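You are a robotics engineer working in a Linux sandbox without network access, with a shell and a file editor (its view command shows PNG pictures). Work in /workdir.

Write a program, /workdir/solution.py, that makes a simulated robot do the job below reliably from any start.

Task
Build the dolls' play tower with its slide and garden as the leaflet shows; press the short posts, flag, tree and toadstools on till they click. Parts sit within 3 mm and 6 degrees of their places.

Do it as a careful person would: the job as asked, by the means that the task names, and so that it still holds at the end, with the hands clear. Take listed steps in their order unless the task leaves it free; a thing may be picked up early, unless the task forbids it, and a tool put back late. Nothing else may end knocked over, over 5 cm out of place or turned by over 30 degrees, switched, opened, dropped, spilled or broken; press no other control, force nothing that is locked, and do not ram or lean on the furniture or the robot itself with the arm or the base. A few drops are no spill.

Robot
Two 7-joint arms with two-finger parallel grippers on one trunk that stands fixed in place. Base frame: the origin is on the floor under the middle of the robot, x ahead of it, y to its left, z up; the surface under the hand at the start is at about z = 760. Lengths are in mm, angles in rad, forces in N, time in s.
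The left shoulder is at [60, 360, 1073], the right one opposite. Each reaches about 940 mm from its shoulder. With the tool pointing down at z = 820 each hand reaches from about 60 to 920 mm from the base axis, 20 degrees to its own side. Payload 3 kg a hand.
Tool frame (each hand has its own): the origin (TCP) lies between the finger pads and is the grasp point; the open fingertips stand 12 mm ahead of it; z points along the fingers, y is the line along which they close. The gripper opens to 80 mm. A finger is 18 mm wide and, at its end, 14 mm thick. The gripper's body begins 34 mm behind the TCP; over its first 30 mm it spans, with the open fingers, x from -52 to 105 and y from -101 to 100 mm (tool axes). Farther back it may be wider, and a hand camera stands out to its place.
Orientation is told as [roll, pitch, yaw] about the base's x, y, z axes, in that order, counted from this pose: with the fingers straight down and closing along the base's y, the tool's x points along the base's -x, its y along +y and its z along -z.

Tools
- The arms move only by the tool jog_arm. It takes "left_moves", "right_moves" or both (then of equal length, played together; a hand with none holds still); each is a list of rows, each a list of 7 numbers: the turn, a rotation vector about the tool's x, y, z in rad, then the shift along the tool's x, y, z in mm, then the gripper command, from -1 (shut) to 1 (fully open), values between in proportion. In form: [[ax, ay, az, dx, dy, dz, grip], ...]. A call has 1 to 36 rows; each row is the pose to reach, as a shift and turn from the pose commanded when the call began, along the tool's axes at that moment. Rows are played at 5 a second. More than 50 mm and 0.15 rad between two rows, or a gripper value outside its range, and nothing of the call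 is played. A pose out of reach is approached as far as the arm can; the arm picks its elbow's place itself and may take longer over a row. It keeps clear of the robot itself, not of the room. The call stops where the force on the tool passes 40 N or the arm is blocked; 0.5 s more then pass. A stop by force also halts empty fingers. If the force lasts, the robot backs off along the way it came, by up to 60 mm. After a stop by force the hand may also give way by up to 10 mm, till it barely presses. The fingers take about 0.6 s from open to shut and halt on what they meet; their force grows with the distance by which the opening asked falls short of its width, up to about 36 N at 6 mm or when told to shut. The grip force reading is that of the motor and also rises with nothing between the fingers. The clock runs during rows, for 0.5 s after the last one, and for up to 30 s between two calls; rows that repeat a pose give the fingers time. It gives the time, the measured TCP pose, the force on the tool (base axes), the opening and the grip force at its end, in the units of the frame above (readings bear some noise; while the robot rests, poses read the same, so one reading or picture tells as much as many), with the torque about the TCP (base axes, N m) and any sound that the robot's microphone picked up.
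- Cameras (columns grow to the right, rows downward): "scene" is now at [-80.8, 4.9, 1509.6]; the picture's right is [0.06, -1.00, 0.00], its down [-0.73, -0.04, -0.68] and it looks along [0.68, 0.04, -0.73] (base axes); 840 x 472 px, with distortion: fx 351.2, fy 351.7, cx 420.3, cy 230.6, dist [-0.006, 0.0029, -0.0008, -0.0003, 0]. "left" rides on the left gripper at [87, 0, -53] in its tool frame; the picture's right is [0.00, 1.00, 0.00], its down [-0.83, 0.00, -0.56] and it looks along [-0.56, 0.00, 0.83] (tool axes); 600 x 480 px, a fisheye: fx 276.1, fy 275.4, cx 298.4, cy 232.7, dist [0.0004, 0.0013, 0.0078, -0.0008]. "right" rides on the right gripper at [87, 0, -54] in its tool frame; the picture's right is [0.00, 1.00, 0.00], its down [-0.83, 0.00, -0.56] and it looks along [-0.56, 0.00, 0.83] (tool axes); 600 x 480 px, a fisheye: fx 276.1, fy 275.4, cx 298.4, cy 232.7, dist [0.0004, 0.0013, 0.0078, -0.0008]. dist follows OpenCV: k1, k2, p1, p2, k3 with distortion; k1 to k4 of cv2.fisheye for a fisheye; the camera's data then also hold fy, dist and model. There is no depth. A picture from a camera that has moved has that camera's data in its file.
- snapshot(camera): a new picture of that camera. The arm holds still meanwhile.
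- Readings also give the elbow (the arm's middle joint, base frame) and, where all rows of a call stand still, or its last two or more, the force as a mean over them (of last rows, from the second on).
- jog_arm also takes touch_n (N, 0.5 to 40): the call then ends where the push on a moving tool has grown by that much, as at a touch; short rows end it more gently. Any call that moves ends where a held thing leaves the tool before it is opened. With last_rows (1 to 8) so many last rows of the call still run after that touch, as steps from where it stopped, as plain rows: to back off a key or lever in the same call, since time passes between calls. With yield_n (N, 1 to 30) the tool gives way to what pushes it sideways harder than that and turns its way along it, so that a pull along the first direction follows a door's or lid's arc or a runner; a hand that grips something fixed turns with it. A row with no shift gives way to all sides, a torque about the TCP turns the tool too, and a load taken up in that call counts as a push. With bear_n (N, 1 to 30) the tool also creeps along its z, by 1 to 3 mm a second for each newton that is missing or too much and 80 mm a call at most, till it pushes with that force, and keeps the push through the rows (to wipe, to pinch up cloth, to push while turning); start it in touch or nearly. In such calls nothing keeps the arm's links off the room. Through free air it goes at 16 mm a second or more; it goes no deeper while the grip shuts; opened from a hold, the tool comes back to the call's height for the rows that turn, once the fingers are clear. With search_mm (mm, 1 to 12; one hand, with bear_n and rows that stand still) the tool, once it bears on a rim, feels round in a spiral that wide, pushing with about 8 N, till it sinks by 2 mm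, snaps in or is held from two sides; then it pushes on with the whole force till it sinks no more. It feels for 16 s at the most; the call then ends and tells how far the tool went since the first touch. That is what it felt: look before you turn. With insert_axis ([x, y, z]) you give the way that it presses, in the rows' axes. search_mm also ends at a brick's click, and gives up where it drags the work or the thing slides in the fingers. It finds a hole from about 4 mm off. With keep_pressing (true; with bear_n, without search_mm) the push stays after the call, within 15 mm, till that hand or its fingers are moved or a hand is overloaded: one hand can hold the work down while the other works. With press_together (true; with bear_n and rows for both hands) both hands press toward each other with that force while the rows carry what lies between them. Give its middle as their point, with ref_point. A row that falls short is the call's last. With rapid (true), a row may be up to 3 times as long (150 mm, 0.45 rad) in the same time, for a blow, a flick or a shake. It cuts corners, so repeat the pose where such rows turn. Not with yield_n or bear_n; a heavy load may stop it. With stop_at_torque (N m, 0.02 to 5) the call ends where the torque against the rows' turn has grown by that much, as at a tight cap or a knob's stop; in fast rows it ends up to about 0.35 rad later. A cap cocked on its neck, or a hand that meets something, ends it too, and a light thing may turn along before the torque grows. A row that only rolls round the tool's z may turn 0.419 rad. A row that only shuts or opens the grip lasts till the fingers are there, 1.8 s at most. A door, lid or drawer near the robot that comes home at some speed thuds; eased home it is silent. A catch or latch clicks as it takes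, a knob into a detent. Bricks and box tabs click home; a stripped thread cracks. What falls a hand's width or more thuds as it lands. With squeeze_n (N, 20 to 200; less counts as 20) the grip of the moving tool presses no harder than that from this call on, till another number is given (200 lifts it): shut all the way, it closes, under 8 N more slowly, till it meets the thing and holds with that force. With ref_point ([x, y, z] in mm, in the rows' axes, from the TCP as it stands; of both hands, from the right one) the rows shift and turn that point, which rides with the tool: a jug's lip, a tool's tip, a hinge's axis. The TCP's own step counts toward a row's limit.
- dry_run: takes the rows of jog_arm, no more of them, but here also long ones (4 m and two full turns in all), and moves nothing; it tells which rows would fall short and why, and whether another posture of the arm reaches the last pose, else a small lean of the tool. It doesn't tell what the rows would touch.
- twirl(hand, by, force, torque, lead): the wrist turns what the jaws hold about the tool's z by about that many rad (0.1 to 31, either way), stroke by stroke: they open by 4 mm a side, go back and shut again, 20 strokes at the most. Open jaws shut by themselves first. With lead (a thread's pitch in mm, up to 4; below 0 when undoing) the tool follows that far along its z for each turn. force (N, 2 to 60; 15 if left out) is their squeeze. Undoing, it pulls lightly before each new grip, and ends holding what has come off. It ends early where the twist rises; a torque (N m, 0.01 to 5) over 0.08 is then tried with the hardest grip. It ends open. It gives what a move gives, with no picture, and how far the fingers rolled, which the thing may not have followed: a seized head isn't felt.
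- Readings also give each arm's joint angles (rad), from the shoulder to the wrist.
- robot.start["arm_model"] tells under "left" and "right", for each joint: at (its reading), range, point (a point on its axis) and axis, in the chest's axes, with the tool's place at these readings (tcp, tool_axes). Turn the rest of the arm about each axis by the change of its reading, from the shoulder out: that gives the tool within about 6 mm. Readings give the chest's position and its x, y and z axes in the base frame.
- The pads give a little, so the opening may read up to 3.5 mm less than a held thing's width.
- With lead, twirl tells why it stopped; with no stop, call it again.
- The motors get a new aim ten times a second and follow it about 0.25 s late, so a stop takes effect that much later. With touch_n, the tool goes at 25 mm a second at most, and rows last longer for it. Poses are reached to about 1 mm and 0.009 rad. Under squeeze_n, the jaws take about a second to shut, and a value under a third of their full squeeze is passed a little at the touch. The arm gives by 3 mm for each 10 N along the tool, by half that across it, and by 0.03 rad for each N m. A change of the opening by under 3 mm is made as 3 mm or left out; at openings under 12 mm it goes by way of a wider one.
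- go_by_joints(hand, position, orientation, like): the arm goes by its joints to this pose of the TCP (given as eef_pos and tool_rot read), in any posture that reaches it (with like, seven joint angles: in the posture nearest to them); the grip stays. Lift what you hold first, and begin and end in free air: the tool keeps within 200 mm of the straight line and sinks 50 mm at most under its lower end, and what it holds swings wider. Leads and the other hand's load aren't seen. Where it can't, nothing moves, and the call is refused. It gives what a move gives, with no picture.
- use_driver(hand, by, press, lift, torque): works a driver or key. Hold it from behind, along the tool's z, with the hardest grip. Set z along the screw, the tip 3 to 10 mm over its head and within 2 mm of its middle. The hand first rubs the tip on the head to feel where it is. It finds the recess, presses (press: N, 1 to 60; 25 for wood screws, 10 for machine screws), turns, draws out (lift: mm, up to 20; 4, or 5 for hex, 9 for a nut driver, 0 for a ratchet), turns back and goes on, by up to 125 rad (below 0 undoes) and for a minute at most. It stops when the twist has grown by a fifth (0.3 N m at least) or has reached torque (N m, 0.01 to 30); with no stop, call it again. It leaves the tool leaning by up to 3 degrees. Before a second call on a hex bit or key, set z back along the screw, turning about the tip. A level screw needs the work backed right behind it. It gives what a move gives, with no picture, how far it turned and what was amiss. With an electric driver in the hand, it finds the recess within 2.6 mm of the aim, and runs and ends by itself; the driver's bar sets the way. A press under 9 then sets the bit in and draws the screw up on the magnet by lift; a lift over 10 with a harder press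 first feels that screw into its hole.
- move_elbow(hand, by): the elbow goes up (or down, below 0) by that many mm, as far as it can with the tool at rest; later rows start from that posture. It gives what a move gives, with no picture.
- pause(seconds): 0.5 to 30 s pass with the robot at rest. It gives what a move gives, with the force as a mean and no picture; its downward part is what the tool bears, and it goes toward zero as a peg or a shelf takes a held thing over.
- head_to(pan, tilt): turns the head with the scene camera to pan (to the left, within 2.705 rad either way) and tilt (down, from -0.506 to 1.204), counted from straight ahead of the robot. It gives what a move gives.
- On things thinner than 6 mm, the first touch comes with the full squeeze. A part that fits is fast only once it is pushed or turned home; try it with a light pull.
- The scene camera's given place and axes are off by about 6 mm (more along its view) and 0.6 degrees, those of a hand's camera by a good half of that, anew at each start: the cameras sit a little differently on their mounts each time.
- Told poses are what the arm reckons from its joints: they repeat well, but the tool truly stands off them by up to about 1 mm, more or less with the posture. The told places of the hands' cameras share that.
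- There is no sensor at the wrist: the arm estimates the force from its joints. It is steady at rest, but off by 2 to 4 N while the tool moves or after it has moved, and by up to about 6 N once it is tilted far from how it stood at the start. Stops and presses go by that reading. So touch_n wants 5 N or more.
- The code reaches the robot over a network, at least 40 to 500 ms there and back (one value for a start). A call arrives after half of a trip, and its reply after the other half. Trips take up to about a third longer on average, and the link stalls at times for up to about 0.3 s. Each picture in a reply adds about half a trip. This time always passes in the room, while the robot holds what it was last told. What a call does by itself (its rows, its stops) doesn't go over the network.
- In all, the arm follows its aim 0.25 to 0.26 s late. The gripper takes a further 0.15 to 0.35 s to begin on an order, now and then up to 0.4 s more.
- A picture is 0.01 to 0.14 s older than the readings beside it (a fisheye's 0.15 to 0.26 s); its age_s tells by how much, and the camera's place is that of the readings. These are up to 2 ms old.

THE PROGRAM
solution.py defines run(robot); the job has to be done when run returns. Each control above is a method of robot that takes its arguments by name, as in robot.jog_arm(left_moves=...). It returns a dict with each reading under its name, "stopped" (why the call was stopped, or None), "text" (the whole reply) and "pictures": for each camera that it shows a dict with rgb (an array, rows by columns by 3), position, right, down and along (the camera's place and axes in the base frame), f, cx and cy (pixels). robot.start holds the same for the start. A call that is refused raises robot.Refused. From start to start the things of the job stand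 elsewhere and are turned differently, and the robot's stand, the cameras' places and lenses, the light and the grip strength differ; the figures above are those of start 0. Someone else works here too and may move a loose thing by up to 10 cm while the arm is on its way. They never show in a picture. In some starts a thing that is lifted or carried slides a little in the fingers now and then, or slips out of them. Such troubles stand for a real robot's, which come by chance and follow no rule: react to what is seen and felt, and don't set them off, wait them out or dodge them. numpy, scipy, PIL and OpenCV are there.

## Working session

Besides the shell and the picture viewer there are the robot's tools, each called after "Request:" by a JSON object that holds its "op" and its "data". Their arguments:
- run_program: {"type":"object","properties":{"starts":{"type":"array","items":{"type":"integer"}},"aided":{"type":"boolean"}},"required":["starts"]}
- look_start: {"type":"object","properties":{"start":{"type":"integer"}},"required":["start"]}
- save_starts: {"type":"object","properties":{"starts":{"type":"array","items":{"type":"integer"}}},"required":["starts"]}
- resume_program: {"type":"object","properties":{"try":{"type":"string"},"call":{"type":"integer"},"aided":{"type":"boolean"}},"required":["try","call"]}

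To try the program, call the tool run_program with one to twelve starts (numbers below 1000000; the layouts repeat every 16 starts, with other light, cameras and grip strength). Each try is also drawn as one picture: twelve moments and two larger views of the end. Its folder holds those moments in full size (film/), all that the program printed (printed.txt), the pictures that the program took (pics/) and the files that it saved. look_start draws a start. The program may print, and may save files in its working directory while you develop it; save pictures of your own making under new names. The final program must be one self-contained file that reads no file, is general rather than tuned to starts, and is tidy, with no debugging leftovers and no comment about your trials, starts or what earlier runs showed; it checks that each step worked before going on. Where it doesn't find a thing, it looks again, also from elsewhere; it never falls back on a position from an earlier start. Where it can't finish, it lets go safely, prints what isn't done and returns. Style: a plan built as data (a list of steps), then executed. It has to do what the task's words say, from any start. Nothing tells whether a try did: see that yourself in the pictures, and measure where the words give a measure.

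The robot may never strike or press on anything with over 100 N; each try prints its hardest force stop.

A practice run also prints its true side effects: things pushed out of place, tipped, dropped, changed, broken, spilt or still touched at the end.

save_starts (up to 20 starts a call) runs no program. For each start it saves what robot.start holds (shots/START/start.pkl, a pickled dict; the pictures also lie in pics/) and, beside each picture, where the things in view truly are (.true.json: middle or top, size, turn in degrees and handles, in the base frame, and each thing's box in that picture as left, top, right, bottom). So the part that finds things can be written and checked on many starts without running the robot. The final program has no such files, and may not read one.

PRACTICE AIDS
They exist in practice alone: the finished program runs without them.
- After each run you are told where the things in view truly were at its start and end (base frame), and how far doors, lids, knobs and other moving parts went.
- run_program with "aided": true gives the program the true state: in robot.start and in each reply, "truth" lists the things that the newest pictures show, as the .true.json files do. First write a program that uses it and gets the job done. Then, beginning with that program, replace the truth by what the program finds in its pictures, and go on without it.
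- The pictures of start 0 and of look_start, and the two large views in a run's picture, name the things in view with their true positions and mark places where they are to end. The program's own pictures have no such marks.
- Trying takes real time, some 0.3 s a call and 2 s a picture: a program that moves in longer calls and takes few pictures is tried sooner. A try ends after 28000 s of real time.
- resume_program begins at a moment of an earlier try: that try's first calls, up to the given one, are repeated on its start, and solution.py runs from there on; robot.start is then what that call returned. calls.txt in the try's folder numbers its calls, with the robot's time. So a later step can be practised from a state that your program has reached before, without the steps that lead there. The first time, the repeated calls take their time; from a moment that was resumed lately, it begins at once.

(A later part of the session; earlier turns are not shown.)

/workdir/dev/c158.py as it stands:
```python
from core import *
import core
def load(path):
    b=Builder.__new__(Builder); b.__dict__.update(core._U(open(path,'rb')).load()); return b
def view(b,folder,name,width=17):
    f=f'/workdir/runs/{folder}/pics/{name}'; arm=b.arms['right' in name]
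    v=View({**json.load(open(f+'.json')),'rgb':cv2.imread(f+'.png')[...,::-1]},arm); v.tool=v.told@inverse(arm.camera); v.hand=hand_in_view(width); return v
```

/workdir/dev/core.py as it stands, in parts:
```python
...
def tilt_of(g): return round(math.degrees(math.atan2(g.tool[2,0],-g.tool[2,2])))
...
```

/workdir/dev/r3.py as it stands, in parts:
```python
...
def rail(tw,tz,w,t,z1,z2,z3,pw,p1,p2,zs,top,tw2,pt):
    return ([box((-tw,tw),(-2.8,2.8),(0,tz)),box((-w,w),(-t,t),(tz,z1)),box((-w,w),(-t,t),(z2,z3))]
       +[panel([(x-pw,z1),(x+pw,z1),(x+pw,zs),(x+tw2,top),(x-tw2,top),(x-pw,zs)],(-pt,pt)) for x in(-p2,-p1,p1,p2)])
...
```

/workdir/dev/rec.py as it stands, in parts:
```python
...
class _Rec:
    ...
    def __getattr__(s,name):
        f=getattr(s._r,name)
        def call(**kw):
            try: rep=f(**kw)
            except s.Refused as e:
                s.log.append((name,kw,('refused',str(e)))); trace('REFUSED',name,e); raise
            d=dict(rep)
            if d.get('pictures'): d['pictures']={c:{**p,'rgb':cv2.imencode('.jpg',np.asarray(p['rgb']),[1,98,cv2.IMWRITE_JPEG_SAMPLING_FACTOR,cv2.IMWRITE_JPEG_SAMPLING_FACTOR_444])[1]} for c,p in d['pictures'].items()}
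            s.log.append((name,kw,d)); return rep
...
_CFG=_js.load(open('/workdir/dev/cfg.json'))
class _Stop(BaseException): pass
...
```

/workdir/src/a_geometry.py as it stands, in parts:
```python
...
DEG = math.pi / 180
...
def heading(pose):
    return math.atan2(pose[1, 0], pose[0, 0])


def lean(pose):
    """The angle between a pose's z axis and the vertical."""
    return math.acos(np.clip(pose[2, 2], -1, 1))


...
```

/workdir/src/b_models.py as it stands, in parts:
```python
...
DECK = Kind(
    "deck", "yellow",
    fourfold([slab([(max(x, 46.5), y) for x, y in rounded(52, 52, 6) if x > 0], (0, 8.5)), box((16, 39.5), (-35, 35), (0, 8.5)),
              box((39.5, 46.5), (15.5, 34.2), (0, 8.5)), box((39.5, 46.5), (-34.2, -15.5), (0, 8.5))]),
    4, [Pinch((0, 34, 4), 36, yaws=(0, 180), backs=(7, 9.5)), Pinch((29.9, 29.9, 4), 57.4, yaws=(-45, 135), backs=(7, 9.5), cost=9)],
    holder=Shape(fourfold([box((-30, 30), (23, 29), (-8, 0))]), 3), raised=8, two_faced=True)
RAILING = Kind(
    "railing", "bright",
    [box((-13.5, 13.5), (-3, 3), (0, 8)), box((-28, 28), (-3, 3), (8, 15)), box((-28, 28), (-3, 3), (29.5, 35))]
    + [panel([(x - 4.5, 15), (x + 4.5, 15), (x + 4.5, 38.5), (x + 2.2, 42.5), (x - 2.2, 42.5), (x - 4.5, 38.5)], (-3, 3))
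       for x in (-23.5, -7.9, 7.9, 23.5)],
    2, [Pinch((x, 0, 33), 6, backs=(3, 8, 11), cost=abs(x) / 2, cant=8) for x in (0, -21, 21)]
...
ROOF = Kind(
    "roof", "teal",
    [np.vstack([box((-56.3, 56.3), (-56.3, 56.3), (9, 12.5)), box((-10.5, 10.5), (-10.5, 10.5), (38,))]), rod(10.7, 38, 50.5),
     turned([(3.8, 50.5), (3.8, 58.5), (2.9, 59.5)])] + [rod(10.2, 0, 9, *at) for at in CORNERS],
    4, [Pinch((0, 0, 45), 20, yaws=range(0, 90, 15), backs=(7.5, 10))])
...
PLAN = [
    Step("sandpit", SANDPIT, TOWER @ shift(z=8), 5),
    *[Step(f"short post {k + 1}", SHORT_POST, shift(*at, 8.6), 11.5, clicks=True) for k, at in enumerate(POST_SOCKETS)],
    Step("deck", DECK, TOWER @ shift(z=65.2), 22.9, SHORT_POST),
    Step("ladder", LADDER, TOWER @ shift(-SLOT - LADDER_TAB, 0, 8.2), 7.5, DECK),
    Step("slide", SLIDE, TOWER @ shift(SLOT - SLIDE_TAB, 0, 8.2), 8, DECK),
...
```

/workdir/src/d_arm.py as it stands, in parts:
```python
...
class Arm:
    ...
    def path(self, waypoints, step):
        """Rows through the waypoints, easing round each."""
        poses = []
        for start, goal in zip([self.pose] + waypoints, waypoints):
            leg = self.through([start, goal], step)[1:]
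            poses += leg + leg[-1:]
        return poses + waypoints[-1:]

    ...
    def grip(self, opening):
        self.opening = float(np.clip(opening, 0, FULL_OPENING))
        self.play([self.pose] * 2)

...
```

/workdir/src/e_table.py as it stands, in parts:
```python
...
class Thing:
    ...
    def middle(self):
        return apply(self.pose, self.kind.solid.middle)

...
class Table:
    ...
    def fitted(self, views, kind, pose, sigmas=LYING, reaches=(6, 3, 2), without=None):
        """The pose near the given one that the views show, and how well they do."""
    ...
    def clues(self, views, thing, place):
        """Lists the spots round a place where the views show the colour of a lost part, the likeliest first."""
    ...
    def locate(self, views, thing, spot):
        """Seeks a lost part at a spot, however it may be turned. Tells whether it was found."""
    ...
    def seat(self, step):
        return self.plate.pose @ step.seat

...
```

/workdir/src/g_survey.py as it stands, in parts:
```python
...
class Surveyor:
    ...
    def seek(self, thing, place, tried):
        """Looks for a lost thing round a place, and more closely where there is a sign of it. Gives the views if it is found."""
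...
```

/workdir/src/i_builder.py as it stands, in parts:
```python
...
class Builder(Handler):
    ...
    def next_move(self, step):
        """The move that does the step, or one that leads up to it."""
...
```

View /workdir/pics/v.png

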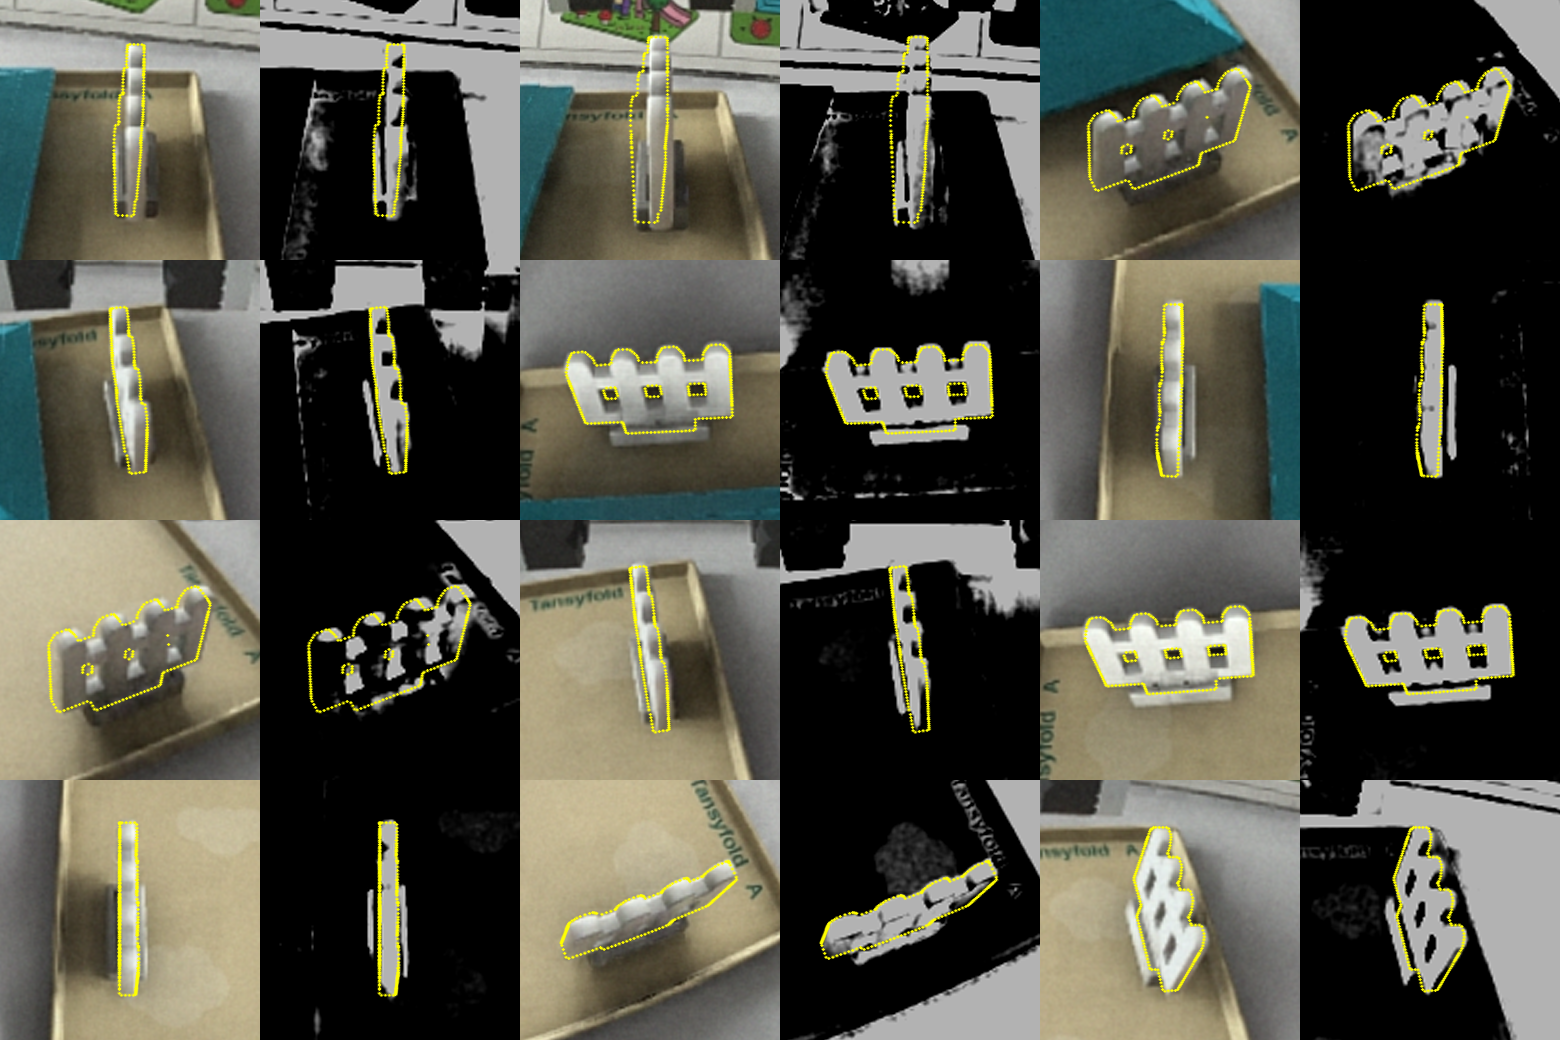

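```bash
cd /workdir && python - <<'E'
import re
s=open('dev/rec.py').read()
if 'maxcalls' not in s:
    s=s.replace("        def call(**kw):\n            try: rep=f(**kw)","        def call(**kw):\n            if s.base+len(s.log)>=_CFG.get('maxcalls',1e9): raise _Stop()\n            try: rep=f(**kw)")
    open('dev/rec.py','w').write(s)
E
echo '{"maxcalls":480,"until":"tall post 1"}' > dev/cfg.json; ./build.sh dev/rec.py; cat build.sh
```

```text
2700 solution.py
#!/bin/bash
# build.sh [extra dev files]  -> solution.py
cd /workdir; cat src/[a-z]_*.py "$@" > solution.py; python -m py_compile solution.py && wc -l solution.py
```

Request:
{"op": "run_program", "data": {"starts": [158]}}

```text
start 158: the program ran to its end; ended at 680 s after 313 calls; force stops 0; side effects: none; picture: runs/062_start158/film.png
truly, at the start (base frame, mm): tower lawn plate middle [672.0, 34.0, 770.0], turned -88.0 degrees; toy sandpit middle [805.0, -252.0, 773.0], turned -90.0 degrees; tall post middle [650.0, 354.0, 808.0], turned -90.0 degrees; tall post middle [650.0, 310.0, 808.0], turned -90.0 degrees; tall post middle [650.0, 266.0, 808.0], turned -90.0 degrees; tall post middle [650.0, 222.0, 808.0], turned -90.0 degrees; tower deck middle [738.0, 318.0, 776.0], turned -90.0 degrees; slide chute middle [895.0, -208.0, 804.0], turned -90.0 degrees; toy ladder middle [805.0, -162.0, 804.0], turned 90.0 degrees; toy railing middle [738.0, 224.0, 787.0], turned 0.0 degrees; toy railing middle [876.0, 224.0, 787.0], turned 0.0 degrees; tower roof middle [876.0, 316.0, 794.0], turned -90.0 degrees; short post middle [605.0, 354.0, 804.0], turned -90.0 degrees; short post middle [605.0, 310.0, 804.0], turned -90.0 degrees; short post middle [605.0, 266.0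, 804.0], turned -90.0 degrees; short post middle [605.0, 222.0, 804.0], turned -90.0 degrees
truly, at the end (base frame, mm): tower lawn plate middle [669.0, 38.0, 770.0], turned -88.0 degrees; toy sandpit middle [689.0, 77.0, 777.0], turned -87.0 degrees; tall post middle [650.0, 350.0, 808.0], turned -88.0 degrees; tall post middle [650.0, 306.0, 808.0], turned -88.0 degrees; tall post middle [650.0, 262.0, 808.0], turned -90.0 degrees; tall post middle [650.0, 218.0, 808.0], turned -91.0 degrees; tower deck middle [689.0, 76.0, 829.0], turned 92.0 degrees; slide chute middle [692.0, -25.0, 808.0], turned -88.0 degrees; toy ladder middle [686.0, 139.0, 808.0], turned 92.0 degrees; toy railing middle [732.0, 78.0, 847.0], turned 92.0 degrees; toy railing middle [646.0, 75.0, 847.0], turned 92.0 degrees; tower roof middle [876.0, 314.0, 794.0], turned -90.0 degrees; short post middle [651.0, 35.0, 809.0], turned -88.0 degrees; short post middle [731.0, 38.0, 809.0], turned -62.0 degrees; short post middle [728.0, 118.0, 809.0], turned -147.0 degrees; short post middle [648.0, 115.0, 809.0], turned -148.0 degrees
calls 313 real s 744 cpu s 60
```

```bash
cd /workdir; cat runs/062_start158/printed.txt; grep -n -i -E "rail|TROUBLE|unsure|elsewhere|moved|part " runs/062_start158/trace.txt | cut -c1-220; ls runs/062_start158/*.pkl
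```

```text
calls 313 real s 744 cpu s 60
8:[59] part [ 0.06 -0.24  0.02  0.   -0.    0.  ] 0.75 0.81 692
18:[76] part [ 0.13  0.04  0.12 -0.   -0.    0.  ] 0.96 0.99 588
35:[97] part [-0.02  0.08 -0.04  0.   -0.   -0.  ] 0.89 0.94 402
56:[122] part [-0.4  -0.24  0.13 -0.   -0.   -0.01] 0.83 0.91 397
75:[142] part [ 0.06  0.01 -0.05  0.   -0.   -0.01] 0.89 0.95 401
95:[168] part [-0.3   0.11  0.14  0.   -0.   -0.01] 0.89 0.95 399
97:[173] unsure railing 0.38 0.86 304 11
117:[192] part [ 0.12 -0.09  0.11  0.   -0.    0.  ] 0.7 1.0 709
137:[215] part [ 2.17  3.35 -0.13  0.    0.    0.  ] 0.77 1.0 1087
157:[239] part [ 0.03  0.02  0.03  0.   -0.    0.  ] 0.7 0.93 452
177:[260] state railing 1
178:[260] == railing railing 1 left 24 24 (0, 0, 33) 3.0
179:[266] part [ 0.    0.01 -0.05  0.   -0.    0.  ] 0.99 1.0 780
197:[283] placed railing 1 [-0.61 -0.65  0.28] [ 0.23 -0.07  0.36] 0.81 0.85 647 plate [669.39  39.38 760.  ]
199:[283] state railing 2
200:[283] == railing railing 2 left 8 0 (0, 0, 33) 5.7
201:[287] part [ 0.33  0.01  0.09 -0.    0.    0.  ] 0.9 0.99 474
218:[305] placed railing 2 [-0.5   0.18  0.21] [ 0.02 -0.24 -0.26] 0.61 0.74 385 plate [669.17  38.83 760.  ]
223:[313] placed railing 2 [-0.31  0.97 -0.25] [-0.22 -0.31  0.01] 0.47 0.65 299 plate [669.66  39.31 760.  ]
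225:[313] placed railing 1 [-0.68 -0.18  0.38] [-0.2  -0.15  0.51] 0.65 0.79 411 plate [669.66  39.31 760.  ]
runs/062_start158/rec.pkl
runs/062_start158/state_118.pkl
runs/062_start158/state_138.pkl
runs/062_start158/state_164.pkl
runs/062_start158/state_187.pkl
runs/062_start158/state_211.pkl
runs/062_start158/state_234.pkl
runs/062_start158/state_260.pkl
runs/062_start158/state_283.pkl
runs/062_start158/state_54.pkl
runs/062_start158/state_92.pkl
```

```bash
cd /workdir && cat > dev/t158d.py <<'E'
from c158 import *
b=load('/tmp/s158.pkl'); t=b.table
rails=sorted((p for p in t.parts if p.kind is RAILING),key=lambda p:-p.pose[0,3]); rail=rails[0]; t.parts.remove(rails[1])
t.parts=[p for p in t.parts if p.kind is not DECK]
print('survey',rail.pose[:3,3],heading(rail.pose)/DEG)
p0=rail.pose.copy()
for names in ([353,355,357,359],[389,391,393,395],[399,401,403,405]):
    vs=[view(b,'060_start158',f'{n}_left',80) for n in names]
    for v in vs: v.narrow_white=True
    rail.pose=p0.copy(); rail.lost=True
    pose,r=t.fitted(vs,RAILING,rail.pose,without=rail)
    print(names,'fit',pose[:3,3],heading(pose)/DEG,'%.2f %.2f %.0f'%(r.share,r.filled,r.matched))
    pose,r=t.fitted(vs,RAILING,pose,without=rail)
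    print(names,'refit',pose[:3,3],heading(pose)/DEG,'%.2f %.2f %.0f'%(r.share,r.filled,r.matched))
    place=np.array([*rail.middle[:2],t.height+20])
    for spot in t.clues(vs,rail,place):
        rail.pose=p0.copy(); rail.lost=True
        print(spot,t.locate(vs,rail,spot),rail.pose[:3,3],lean(rail.pose)/DEG,heading(rail.pose)/DEG)
    t.parts=[p for p in t.parts if p.kind is not ROOF]
E
python dev/t158d.py
```

```text
survey [877.71 227.82 765.35] 174.20407187331685
[353, 355, 357, 359] fit [876.71 225.91 765.33] 178.90215016965033 0.54 0.89 543
[353, 355, 357, 359] refit [876.77 225.44 765.14] 179.8743512652227 0.58 0.87 596
locate railing [976. 206. 783.] | 78 [982. 190. 784.] 76 0.42 0.74 | 68 [978. 217. 810.] 149 0.37 0.72 | 57 [989. 208. 762.] 35 0.38 0.68
[976.39 206.5  782.72] False [877.71 227.82 765.35] 0.0010144027423729268 174.20407187331685
locate railing [878. 228. 788.] | 393 [877. 225. 765.] 0 0.59 0.87 | 364 [876. 227. 767.] 0 0.56 0.85 | 351 [877. 226. 765.] 0 0.55 0.88
[878.14 227.64 788.18] True [876.77 225.38 764.92] 0.01223104998321183 179.93951095946832
locate railing [950. 215. 794.] | 41 [944. 243. 798.] 90 0.31 0.60 | 37 [944. 242. 798.] 87 0.32 0.60 | 24 [948. 242. 786.] 84 0.26 0.64
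[950.2  214.59 793.76] False [877.71 227.82 765.35] 0.0010144027423729268 174.20407187331685
[389, 391, 393, 395] fit [876.27 226.26 765.56] 179.8795385085728 0.62 0.81 757
[389, 391, 393, 395] refit [876.26 226.26 765.69] -179.99611455259839 0.62 0.79 740
locate railing [972. 199. 782.] | 111 [961. 193. 792.] 139 0.47 0.81 | 85 [998. 190. 747.] 28 0.44 0.89 | 72 [992. 180. 751.] 36 0.43 0.81
[971.81 198.97 782.34] True [961.   193.25 791.56] 138.92428588297037 -100.4463682433283
locate railing [955. 206. 790.] | 66 [968. 219. 793.] 91 0.42 0.66 | 65 [982. 187. 765.] 33 0.39 0.72 | 24 [948. 212. 765.] 37 0.28 0.69
[954.92 205.59 789.78] False [877.71 227.82 765.35] 0.0010144027423729268 174.20407187331685
locate railing [1021.  129.  837.] | 287 [1046.  130.  816.] 65 0.71 0.98 | 257 [1012.  148.  833.] 110 0.66 0.94 | 227 [1039.  124.  818.] 66 0.63 0.92
[1021.39  128.98  837.  ] False [877.71 227.82 765.35] 0.0010144027423729268 174.20407187331685
[399, 401, 403, 405] fit [876.48 227.65 765.27] 174.2183230429151 0.39 0.72 341
[399, 401, 403, 405] refit [876.51 227.59 765.25] 174.17254420420934 0.39 0.72 337
locate railing [878. 227. 789.] | 276 [876. 232. 767.] 10 0.52 0.82 | 133 [876. 225. 809.] 170 0.41 0.74 | 94 [897. 230. 778.] 54 0.37 0.72
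[877.87 226.6  788.64] True [875.52 232.   767.48] 9.651321559503996 -179.5187606535932
locate railing [1005.  290.  787.] | 117 [994. 276. 790.] 134 0.52 0.95 | 99 [1010.  293.  758.] 35 0.47 0.95 | 87 [1012.  282.  757.] 43 0.47 0.91
[1004.69  289.9   787.38] False [877.71 227.82 765.35] 0.0010144027423729268 174.20407187331685
locate railing [964. 212. 780.] | 37 [977. 174. 775.] 74 0.39 0.69 | 28 [983. 191. 788.] 90 0.32 0.69 | 23 [986. 221. 779.] 102 0.24 0.67
[964.2  211.68 780.09] False [877.71 227.82 765.35] 0.0010144027423729268 174.20407187331685
```

```bash
cd /workdir && python - <<'E'
import cv2,glob,os,numpy as np
fs=sorted(glob.glob('runs/060_start158/pics/*.png'),key=lambda f:int(os.path.basename(f).split('_')[0]))
fs=[f for f in fs if 347<=int(os.path.basename(f).split('_')[0])<=453]
ims=[]
for f in fs:
    im=cv2.resize(cv2.imread(f)[::-1,::-1],(240,192),interpolation=cv2.INTER_AREA); cv2.putText(im,os.path.basename(f)[:3],(3,16),0,.6,(0,0,255),2); ims.append(im)
ims+=[np.zeros_like(ims[0])]*(-len(ims)%8)
cv2.imwrite('pics/w.png',np.vstack([np.hstack(ims[i:i+8]) for i in range(0,len(ims),8)]))
E
```

```text
(no output)
```

View /workdir/pics/w.png

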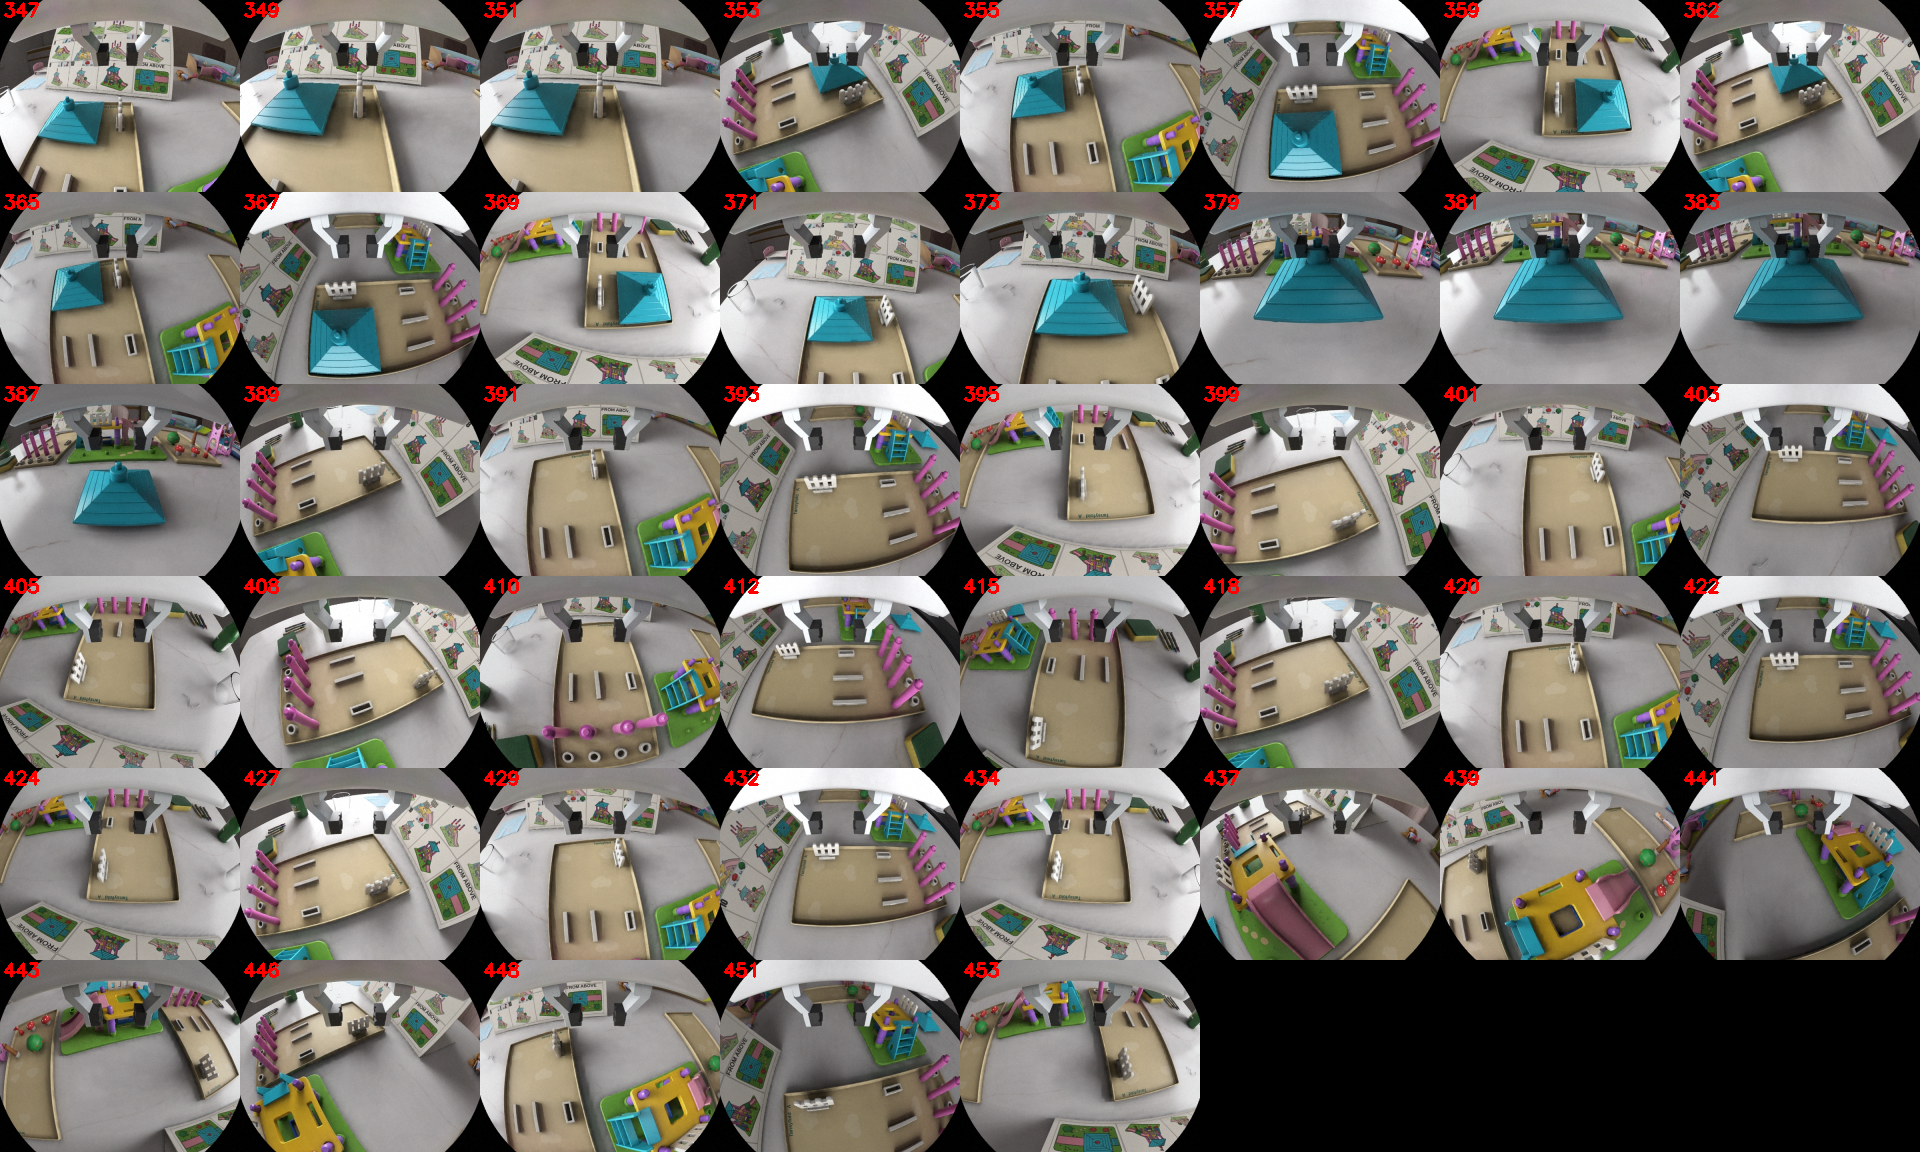

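```bash
cd /workdir && cat src/f_planner.py
```

```text
# ---------------------------------------------------------------------------
# Choosing grips and ways
# ---------------------------------------------------------------------------

# The least gap that each of the hand's boxes keeps from other things.
BOX_GAPS = np.array([1.5, 2, 2, 3, 4, 4, 5, 5, 6, 8], np.float32)
# By how much those gaps may be cut where there is no other way.
SQUEEZE = 1.3
FOREARM_RADIUS = 70.0
GREATEST_LEAN = 74 * DEG
TILTS = [0] + [sign * tilt for tilt in [*range(8, 57, 8), *range(60, 73, 4), 80, 90, *range(100, 175, 8)] for sign in (1, -1)] + [180]
# How far back along its fingers the hand stops to look before it takes a part and after it has let go.
STAND_OFF = shift(z=-45)
# How far a part rises plumb once it is free of what held it.
LIFT = 14.0
# By how much a part may lean more or less than planned when it is let go.
TOPPLE_MARGIN = 7 * DEG
# The cost from which a move is awkward, and that from which it is not made.
AWKWARD_COST, WORST_COST = 35.0, 60.0


def box_gaps(boxes, points):
    """The distance from each box, mirrored in y, to the nearest of the points."""
    points = points[(points[:, 2] < 45) & (np.abs(points[:, :2]) < 145).all(1)]
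    x, y, z = points[:, 0], np.abs(points[:, 1]), points[:, 2]
    squares = sum(np.maximum(np.maximum(boxes[:, 0, k, None] - along, along - boxes[:, 1, k, None]), 0) ** 2
                  for k, along in enumerate((x, y, z)))
    return np.sqrt(squares.min(1, initial=900))


def in_frame(pose, points):
    return (points - pose[:3, 3].astype(np.float32)) @ pose[:3, :3].astype(np.float32)


def taper(points):
    """By how much more than 2 mm the points between the pads are wider with either edge of the pads than without it."""
    return max(np.ptp(points[:, 1]) - min(np.ptp(points[side * points[:, 0] < 5, 1]) for side in (1, -1)) - 2, 0)


@cache
def swept_boxes(opening, closing=0.0):
    """The hand's boxes with all the room that they pass through on the way in, and as each finger closes by so much."""
    boxes = hand_boxes(opening).copy()
    boxes[:, 0, 2] = -400
    boxes[:3, 0, 1] -= closing
    return boxes


@cache
def hand_corners(opening):
    corners = np.array([box(*corners.T) for corners in hand_boxes(opening)])
    return np.concatenate([corners, corners * [1, -1, 1]], axis=1)


@dataclass(eq=False)
class Grip:
    pinch: Pinch
    frame: np.ndarray         # at the pinch, with y from pad to pad, in the part's frame
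    tool: np.ndarray          # in the part's frame
    opening: float
    cost: float


@cache
def grips(kind):
    """The ways in which the hand fits round a kind of part, simplest first."""
    found = []
    for pinch in kind.pinches:
        for yaw in pinch.yaws:
            for tilt in [tilt for tilt in TILTS if pinch.tilts[0] <= abs(tilt) <= pinch.tilts[1]]:
                for rank, back in enumerate(pinch.backs):
                    frame = shift(*pinch.point) @ turn(z=yaw * DEG)
                    tool = frame @ turn(y=tilt * DEG) @ FINGERS_DOWN @ shift(-pinch.corner * np.sign(tilt), 0, -back)
                    cost = pinch.cost + 0.6 * rank + min((tilt / 25) ** 2, 2 + abs(tilt) / 20)
                    grip = Grip(pinch, frame, tool, max(pinch.width + 11, 15.0), cost)
                    points = in_frame(tool, kind.solid.surface.astype(np.float32))
                    if (box_gaps(swept_boxes(grip.opening), points).min() > 1
                            and box_gaps(hand_boxes(pinch.width + 1)[1:], points).min() > 0.5):
                        found.append(grip)
    return sorted(found, key=lambda grip: grip.cost)


def presses(kind):
    """The ways in which the fingertips can stand just over a kind of part to press on it."""
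    height, opening = kind.head
    pinch = Pinch((0, 0, height), opening)
    frames = [shift(z=height + 5) @ turn(z=yaw) for yaw in (0, math.pi)]
    return [Grip(pinch, frame, frame @ turn(y=tilt * DEG) @ FINGERS_DOWN @ shift(z=-12), opening, (tilt / 8) ** 2)
            for frame in frames for tilt in TILTS[:7]]


@dataclass
class Reach:
    """One hand's way to hold a part where it lies, or where it is to lie."""
    arm: Arm
    grip: Grip
    part: np.ndarray
    tool: np.ndarray
    cost: float


@dataclass
class Move:
    """A part's way from where it lies to its seat, or to where it is set aside."""
    part: Thing
    take: Reach
    put: Reach
    cost: float
    travel: float             # how deep the part goes into what takes it
    step: Step = None


class Planner:
    """Judges poses and ways of the hands among the things on the table, leaving out those that are handled."""

    def __init__(self, table, *handled, ahead=()):
        self.table = table
        self.points = table.obstacles(handled, ahead)
        self.crops, self.known = {}, {}

    def near(self, pose):
        """The obstacles and the clutter that a hand at about this pose could touch."""
        cell = tuple((pose[:3, 3] / 20).round())
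        if cell not in self.crops:
            middle = np.array(cell) * 20
            self.crops[cell] = [points[(np.linalg.norm(points[:, :2] - middle[:2], axis=1) < 300) & (points[:, 2] > middle[2] - 90)]
                                for points in (self.points, self.table.clutter)]
        return self.crops[cell]

    def room(self, arm, pose, opening, swept=False):
        """By how much the hand and forearm stay clear of the kit and the surface, and of the clutter."""
        boxes = swept_boxes(opening, 4.0) if swept else hand_boxes(opening)
        corners = apply(pose, hand_corners(opening))
        above = (corners[..., 2] - self.table.floor(corners)).min(1) - BOX_GAPS
        if above.min() < -SQUEEZE:
            return float(above.min()), 0.0
        forearm = arm.forearm(pose).astype(np.float32)
        rooms = []
        for points in self.near(pose):
            high = points[points[:, 2] > forearm[:, 2].min() - FOREARM_RADIUS - 25]
            to_forearm = np.linalg.norm(high[:, None] - forearm, axis=2).min(initial=forearm[:, 2].min() - self.table.height - 30)
            rooms.append(min((box_gaps(boxes, in_frame(pose, points)) - BOX_GAPS).min(), to_forearm - FOREARM_RADIUS))
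        return float(min(rooms[0], above[2:].min(), above[:2].min() if above[:2].min() < 0 else math.inf)), float(rooms[1])

    def overhang(self, pose, opening):
        """How far the hand stands out low over the part of the table where other things are."""
        corners = apply(pose, hand_corners(opening)).reshape(-1, 3)
        lowness = np.clip((self.table.height + 270 - corners[:, 2]) / 120, 0, 1)
        return float(max((self.table.beyond_work(corners) * lowness).max(), 0))

    def strain(self, arm, pose, opening, lift, bound):
        """How awkward a pose is from which the hand rises straight by lift; infinite if that is over bound."""
        raised = shift(z=lift) @ pose
        if not all(map(arm.reaches, (pose, raised, pose @ STAND_OFF))):
            return math.inf
        spin = arm.spin(pose)
        cost = ((max(abs(arm.stretch(raised) - 490) - 160, 0) / 40) ** 2 + 0.05 * abs(spin)
                + 3 * max(1 - min(spin - SPIN_RANGE[0], SPIN_RANGE[1] - spin) / 0.4, 0) ** 2
                + (max(self.overhang(pose, opening) - 20, 0) / 45) ** 2 + (max(-pose[2, 0] - 0.55, 0) / 0.07) ** 2
                + (max(ARM_GAP + 70 - arm.gap_to_other(pose), 0) / 35) ** 2
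                + sum(3.0 for bad in arm.failures if distance(pose, bad) < 15 and angle_between(pose, bad) < 0.2))
        for at in (pose, raised):
            if cost >= bound:
                return math.inf
            room, to_clutter = self.room(arm, at, opening, swept=True)
            if room < -SQUEEZE:
                return math.inf
            cost += 0.5 * (max(7 - room, 0) / 4) ** 2 + 12 * max(-room, 0) + (max(12 - to_clutter, 0) / 4) ** 2
        return cost if cost < bound else math.inf

    def reach(self, arm, grip, kind, pose, lift, bound=WORST_COST, taking=False):
        """The least awkward way to hold a part at a pose with this grip, or None."""
        key = arm, grip, pose.tobytes(), lift
        best, tried = self.known.get(key, (None, 0.0))
        if not best and tried < bound:
            tried, cant = bound, grip.pinch.cant * DEG * taking
            if not kind.folds and lean(pose) > 0.1:
                pose = pose @ turn(z=math.atan2(pose[2, 1], pose[2, 0]))
            for askew in (0, cant, -cant) if cant else (0,):
                for alike in [alike for alike in kind.turns if (pose @ alike @ grip.tool)[2, 2] < -math.cos(GREATEST_LEAN)]:
                    tool, extra = pose @ alike @ grip.tool @ turn(x=askew), 3.0 * (askew != 0)
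                    cost = extra + self.strain(arm, tool, grip.opening, lift, (best.cost if best else bound) - extra)
                    if cost < math.inf:
                        best = Reach(arm, grip, pose @ alike, tool, cost)
            self.known[key] = best, tried
        return best if best and best.cost < bound else None

    def transfer(self, arms, part, target, travel, bound):
        """The best move under a bound of cost that brings a part to a pose in one grip, or None."""
        best, lift = None, self.table.depth(part) + LIFT
        for grip in grips(part.kind):
            for arm in arms:
                take = self.reach(arm, grip, part.kind, part.pose, lift, bound - grip.cost, taking=True)
                put = take and self.reach(arm, grip, part.kind, target, travel + LIFT, bound - grip.cost - take.cost)
                if put:
                    best = Move(part, take, put, grip.cost + take.cost + put.cost, travel)
                    bound = best.cost
        return best

    def lay_outs(self, arms, part):
        """Yields moves that lay a part on the bare table, first those after which it rests most nearly upright."""
        kind, options = part.kind, {}
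        for grip in grips(kind):
            for arm in arms:
                take = self.reach(arm, grip, kind, part.pose, self.table.depth(part) + LIFT, taking=True)
                for tilt in np.arange(-32, 66, 4) * DEG if take else []:
                    attitude = turn(y=-tilt) @ FINGERS_DOWN @ inverse(grip.tool)
                    options.setdefault(tuple(attitude[2, :3].round(2)), []).append((take, attitude))
        ranked = []
        for alike in options.values():
            leans = [lean(kind.toppled(turn(y=off) @ alike[0][1])) for off in (-TOPPLE_MARGIN, TOPPLE_MARGIN)]
            fall = abs(lean(alike[0][1]) - max(leans))
            ranked += [(take.cost + take.grip.cost + 12 * max(leans) + 6 * fall, take, attitude) for take, attitude in alike]
        for merit, take, attitude in sorted(ranked, key=lambda option: option[0]):
            arm, grip, moves = take.arm, take.grip, []
            for cost, spot in self.table.free_spots(part)[:4]:
                for yaw in np.arange(8) * math.pi / 4:
                    pose = shift(*spot) @ turn(z=yaw) @ kind.grounded(attitude)
                    strain = self.strain(arm, pose @ grip.tool, grip.opening, LIFT, 12)
                    if strain < math.inf:
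                        moves.append(Move(part, take, Reach(arm, grip, pose, pose @ grip.tool, strain), merit + cost + strain, 0.0))
            yield from sorted(moves, key=lambda move: move.cost)[:4]

    def grab(self, arms, part):
        """A way to get any portion of a part between the pads, so that it is drawn into line as they shut, or None."""
        points = apply(part.pose, part.kind.solid.surface).astype(np.float32)
        low, high, centre = points.min(0), points.max(0), points.mean(0)
        step, options = max(part.kind.solid.radius / 5, 7), []
        levels = {max(low[2] + 2, high[2] - depth) for depth in (36, 20, 8)}
        for yaw, tilt, level in product(np.arange(0, 360, 15) * DEG, np.array([-26, 0, 18, 32, 44]) * DEG, levels):
            attitude = turn(z=yaw) @ turn(y=-tilt) @ FINGERS_DOWN
            height = level - apply(attitude, hand_corners(0)[0])[:, 2].min()
            for x, y in product(*(np.arange(low[k] - 28, high[k] + 29, step) for k in (0, 1))):
                tool = shift(x, y, height) @ attitude
                local = in_frame(tool, points)
                across = local[(np.abs(local[:, 0]) < 9) & (np.abs(local[:, 2] - 2.5) < 9.5)]
                for opening in (30.0, 55.0, FULL_OPENING):
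                    between = across[np.abs(across[:, 1]) < opening / 2]
                    if (len(between) > 15 and (np.ptp(between[:, :2], axis=0) > (10, 3)).all()
                            and box_gaps(swept_boxes(opening), local).min() > 2.5):
                        middle = between.mean(0)
                        cost = (np.ptp(between[:, 1]) / 8 + abs(middle[0]) / 2 + abs(middle[1]) / 6 + max(middle[2] - 4, 0) / 2
                                + np.linalg.norm(apply(tool, middle) - centre) / 15 + 3 * taper(between))
                        options.append((cost, tool, opening))
                        break
        best, bound = None, 40.0
        for (cost, tool, opening), arm in product(sorted(options, key=lambda option: option[0]), arms):
            strain = self.strain(arm, tool, opening, LIFT, bound - cost) if cost < bound else math.inf
            if strain < math.inf and all(self.room(arm, tool, shut)[0] > 0 for shut in range(0, int(opening), 20)):
                held = inverse(part.pose) @ tool
                best, bound = Reach(arm, Grip(None, held, held, opening, cost), part.pose, tool, strain), cost + strain
        return best

    @cached_property
    def tree(self):
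        return cKDTree(np.vstack([self.points, self.table.clutter]))

    def least_room(self, arm, poses, opening, load):
        """The least room along the poses for the hand and for its load, given as points in the tool's frame."""
        least = math.inf
        for pose in poses:
            least = min(least, *self.room(arm, pose, opening))
            if load is not None:
                points = apply(pose, load)
                least = min(least, self.tree.query(points, distance_upper_bound=30)[0].min() - 2,
                            (points[:, 2] - self.table.floor(points)).min())
        return least

    def way_up(self, arm, pose, height, opening, load=None):
        """Waypoints from a pose up to a height, plumb or back along the fingers."""
        rise = max(height - pose[2, 3], 0)
        ways = []
        for direction in (UP, -pose[:3, 2])[::1 if load is not None else -1]:
            poses = [shift(*direction * part / direction[2]) @ pose for part in np.linspace(0, rise, int(rise / 12) + 2)]
            way = [within for within in poses if arm.reaches(within)][-1:] + [arm.drawn_in(poses[-1])] * (not arm.reaches(poses[-1]))
            room = self.least_room(arm, arm.through([pose] + way, 12)[1:], opening, load) - 50 * (not arm.reaches(way[-1]))
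            ways.append((room, way))
            if room > 3:
                break
        return max(ways, key=lambda pair: pair[0])[1]

    def way_out(self, arm, pose, rise, opening, load=None):
        """Waypoints from a pose up by rise or more, to where there is room all round."""
        for height in pose[2, 3] + rise + np.arange(0, 76, 15):
            way = self.way_up(arm, pose, height, opening, load)
            if self.least_room(arm, way[-1:], opening, load) > 10:
                break
        return way

    def route(self, arm, goal, opening, load=None):
        """Waypoints up from where the hand is, across and down to the goal."""
        lowest = max(arm.pose[2, 3], goal[2, 3])
        for height in np.arange(lowest, max(lowest + 1, self.table.height + 480), 20):
            up, down = (self.way_up(arm, end, height, opening, load) for end in (arm.pose, goal))
            corners = [up[-1], arm.drawn_in(up[-1]), arm.drawn_in(down[-1]), down[-1]]
            across = arm.through(corners, 25)
            overhangs = [self.overhang(pose, opening) for pose in across]
            if (max(overhangs) < max(overhangs[0], overhangs[-1], 25) + 10 and all(map(arm.reaches, across[1:]))
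                    and all(self.least_room(arm, [pose], opening, load) > 16 for pose in across)):
                return up + corners[1:3] + down[::-1] + [goal]
        raise Trouble("there is no free way for the hand")
```

```bash
cd /workdir && cat > dev/t158e.py <<'E'
from c158 import *
def prep():
    b=load('/tmp/s158.pkl'); t=b.table
    rails=sorted((p for p in t.parts if p.kind is RAILING),key=lambda p:-p.pose[0,3]); rail=rails[0]
    for st in PLAN:
        if st.name=='railing 2': break
        p=next(p for p in t.parts if p.kind is st.kind and not p.step and p is not rail); p.step=st; p.pose=t.seat(st)
    return b,t,rail,st
if __name__=='__main__':
    b,t,rail,st=prep()
    print([(k.name,p[:3,3],heading(p)/DEG) for k,p in t.holders if k is RAILING],[(x.pose[:3,3],heading(x.pose)/DEG) for x in t.trays])
    def plan():
        try:
            m=b.next_move(st); print('  move',m.part.kind.name,m.step and m.step.name,m.take.arm.name,round(m.cost,1),m.take.grip.pinch,tilt_of(m.take.grip))
        except Trouble as e: print('  ',e)
        rail.lost=False
    plan()
    for names in ([353,355,357,359],[362,365,367,369]):
        vs=[view(b,'060_start158',f'{n}_left',80) for n in names]
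        b.look_round=lambda *a:vs
        rail.lost=True
        print(bool(b.seek(rail,np.array([*rail.middle[:2],t.height+20]),[])),rail.pose[:3,3],lean(rail.pose)/DEG,heading(rail.pose)/DEG)
        print([(k.name,p[:3,3],heading(p)/DEG) for k,p in t.holders if k is RAILING],[(x.pose[:3,3],heading(x.pose)/DEG) for x in t.trays])
        plan()
E
python dev/t158e.py
```

```text
[('railing', array([739.08, 224.77, 765.29]), -179.56154194285202), ('railing', array([877.71, 227.82, 765.35]), 174.20407187331685)] [(array([ 762.34, -208.65,  760.  ]), -0.24040687838538338), (array([763.04, 288.57, 760.  ]), 0.1164181914170193)]
  move railing railing 2 left 4.7 Pinch(point=(0, 0, 33), width=6, yaws=(0,), backs=(3, 8, 11), cost=0.0, cant=8, tilts=(0, 180), corner=0.0) -24
tray [-5.49  0.01 -1.36  0.01  0.    0.  ] 0.68 1278
tray [ 0.02 -0.01 -1.38  0.01  0.    0.  ] 0.67 1266
locate railing [976. 206. 783.] | 78 [982. 190. 784.] 76 0.42 0.74 | 68 [978. 217. 810.] 149 0.37 0.72 | 57 [989. 208. 762.] 35 0.38 0.68
locate railing [878. 228. 788.] | 387 [877. 225. 765.] 0 0.58 0.87 | 363 [876. 227. 767.] 0 0.56 0.85 | 351 [877. 226. 765.] 0 0.55 0.88
True [876.77 225.37 764.91] 0.013291371947497485 179.94485590269434
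[('railing', array([733.66, 224.8 , 765.29]), -179.4774167902323), ('railing', array([872.28, 228.06, 765.35]), 174.28819702593657)] [(array([ 762.34, -208.65,  760.  ]), -0.24040687838538338), (array([757.53, 288.64, 760.  ]), 0.20054334403675214)]
  move railing railing 2 left 4.8 Pinch(point=(0, 0, 33), width=6, yaws=(0,), backs=(3, 8, 11), cost=0.0, cant=8, tilts=(0, 180), corner=0.0) -24
tray [ 0.05 -0.01 -1.27  0.01  0.   -0.  ] 0.68 1286
tray [ 0.02 -0.03 -1.29  0.01  0.    0.  ] 0.68 1289
locate railing [975. 205. 783.] | 168 [990. 227. 765.] 67 0.56 0.81 | 57 [1001.  202.  746.] 32 0.39 0.77 | 56 [974. 202. 790.] 147 0.39 0.75
locate railing [878. 228. 789.] | 472 [876. 226. 765.] 0 0.58 0.89 | 468 [876. 226. 765.] 0 0.58 0.89 | 457 [876. 227. 767.] 0 0.57 0.89
True [876.37 226.49 765.47] 0.0356323902849913 -179.9536923540469
[('railing', array([733.65, 224.83, 765.29]), -179.50297002027492), ('railing', array([872.28, 228.03, 765.35]), 174.26264379589395)] [(array([ 762.34, -208.65,  760.  ]), -0.24040687838538338), (array([757.55, 288.66, 760.  ]), 0.17499011399411285)]
  move railing railing 2 left 4.7 Pinch(point=(0, 0, 33), width=6, yaws=(0,), backs=(3, 8, 11), cost=0.0, cant=8, tilts=(0, 180), corner=0.0) -24
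```

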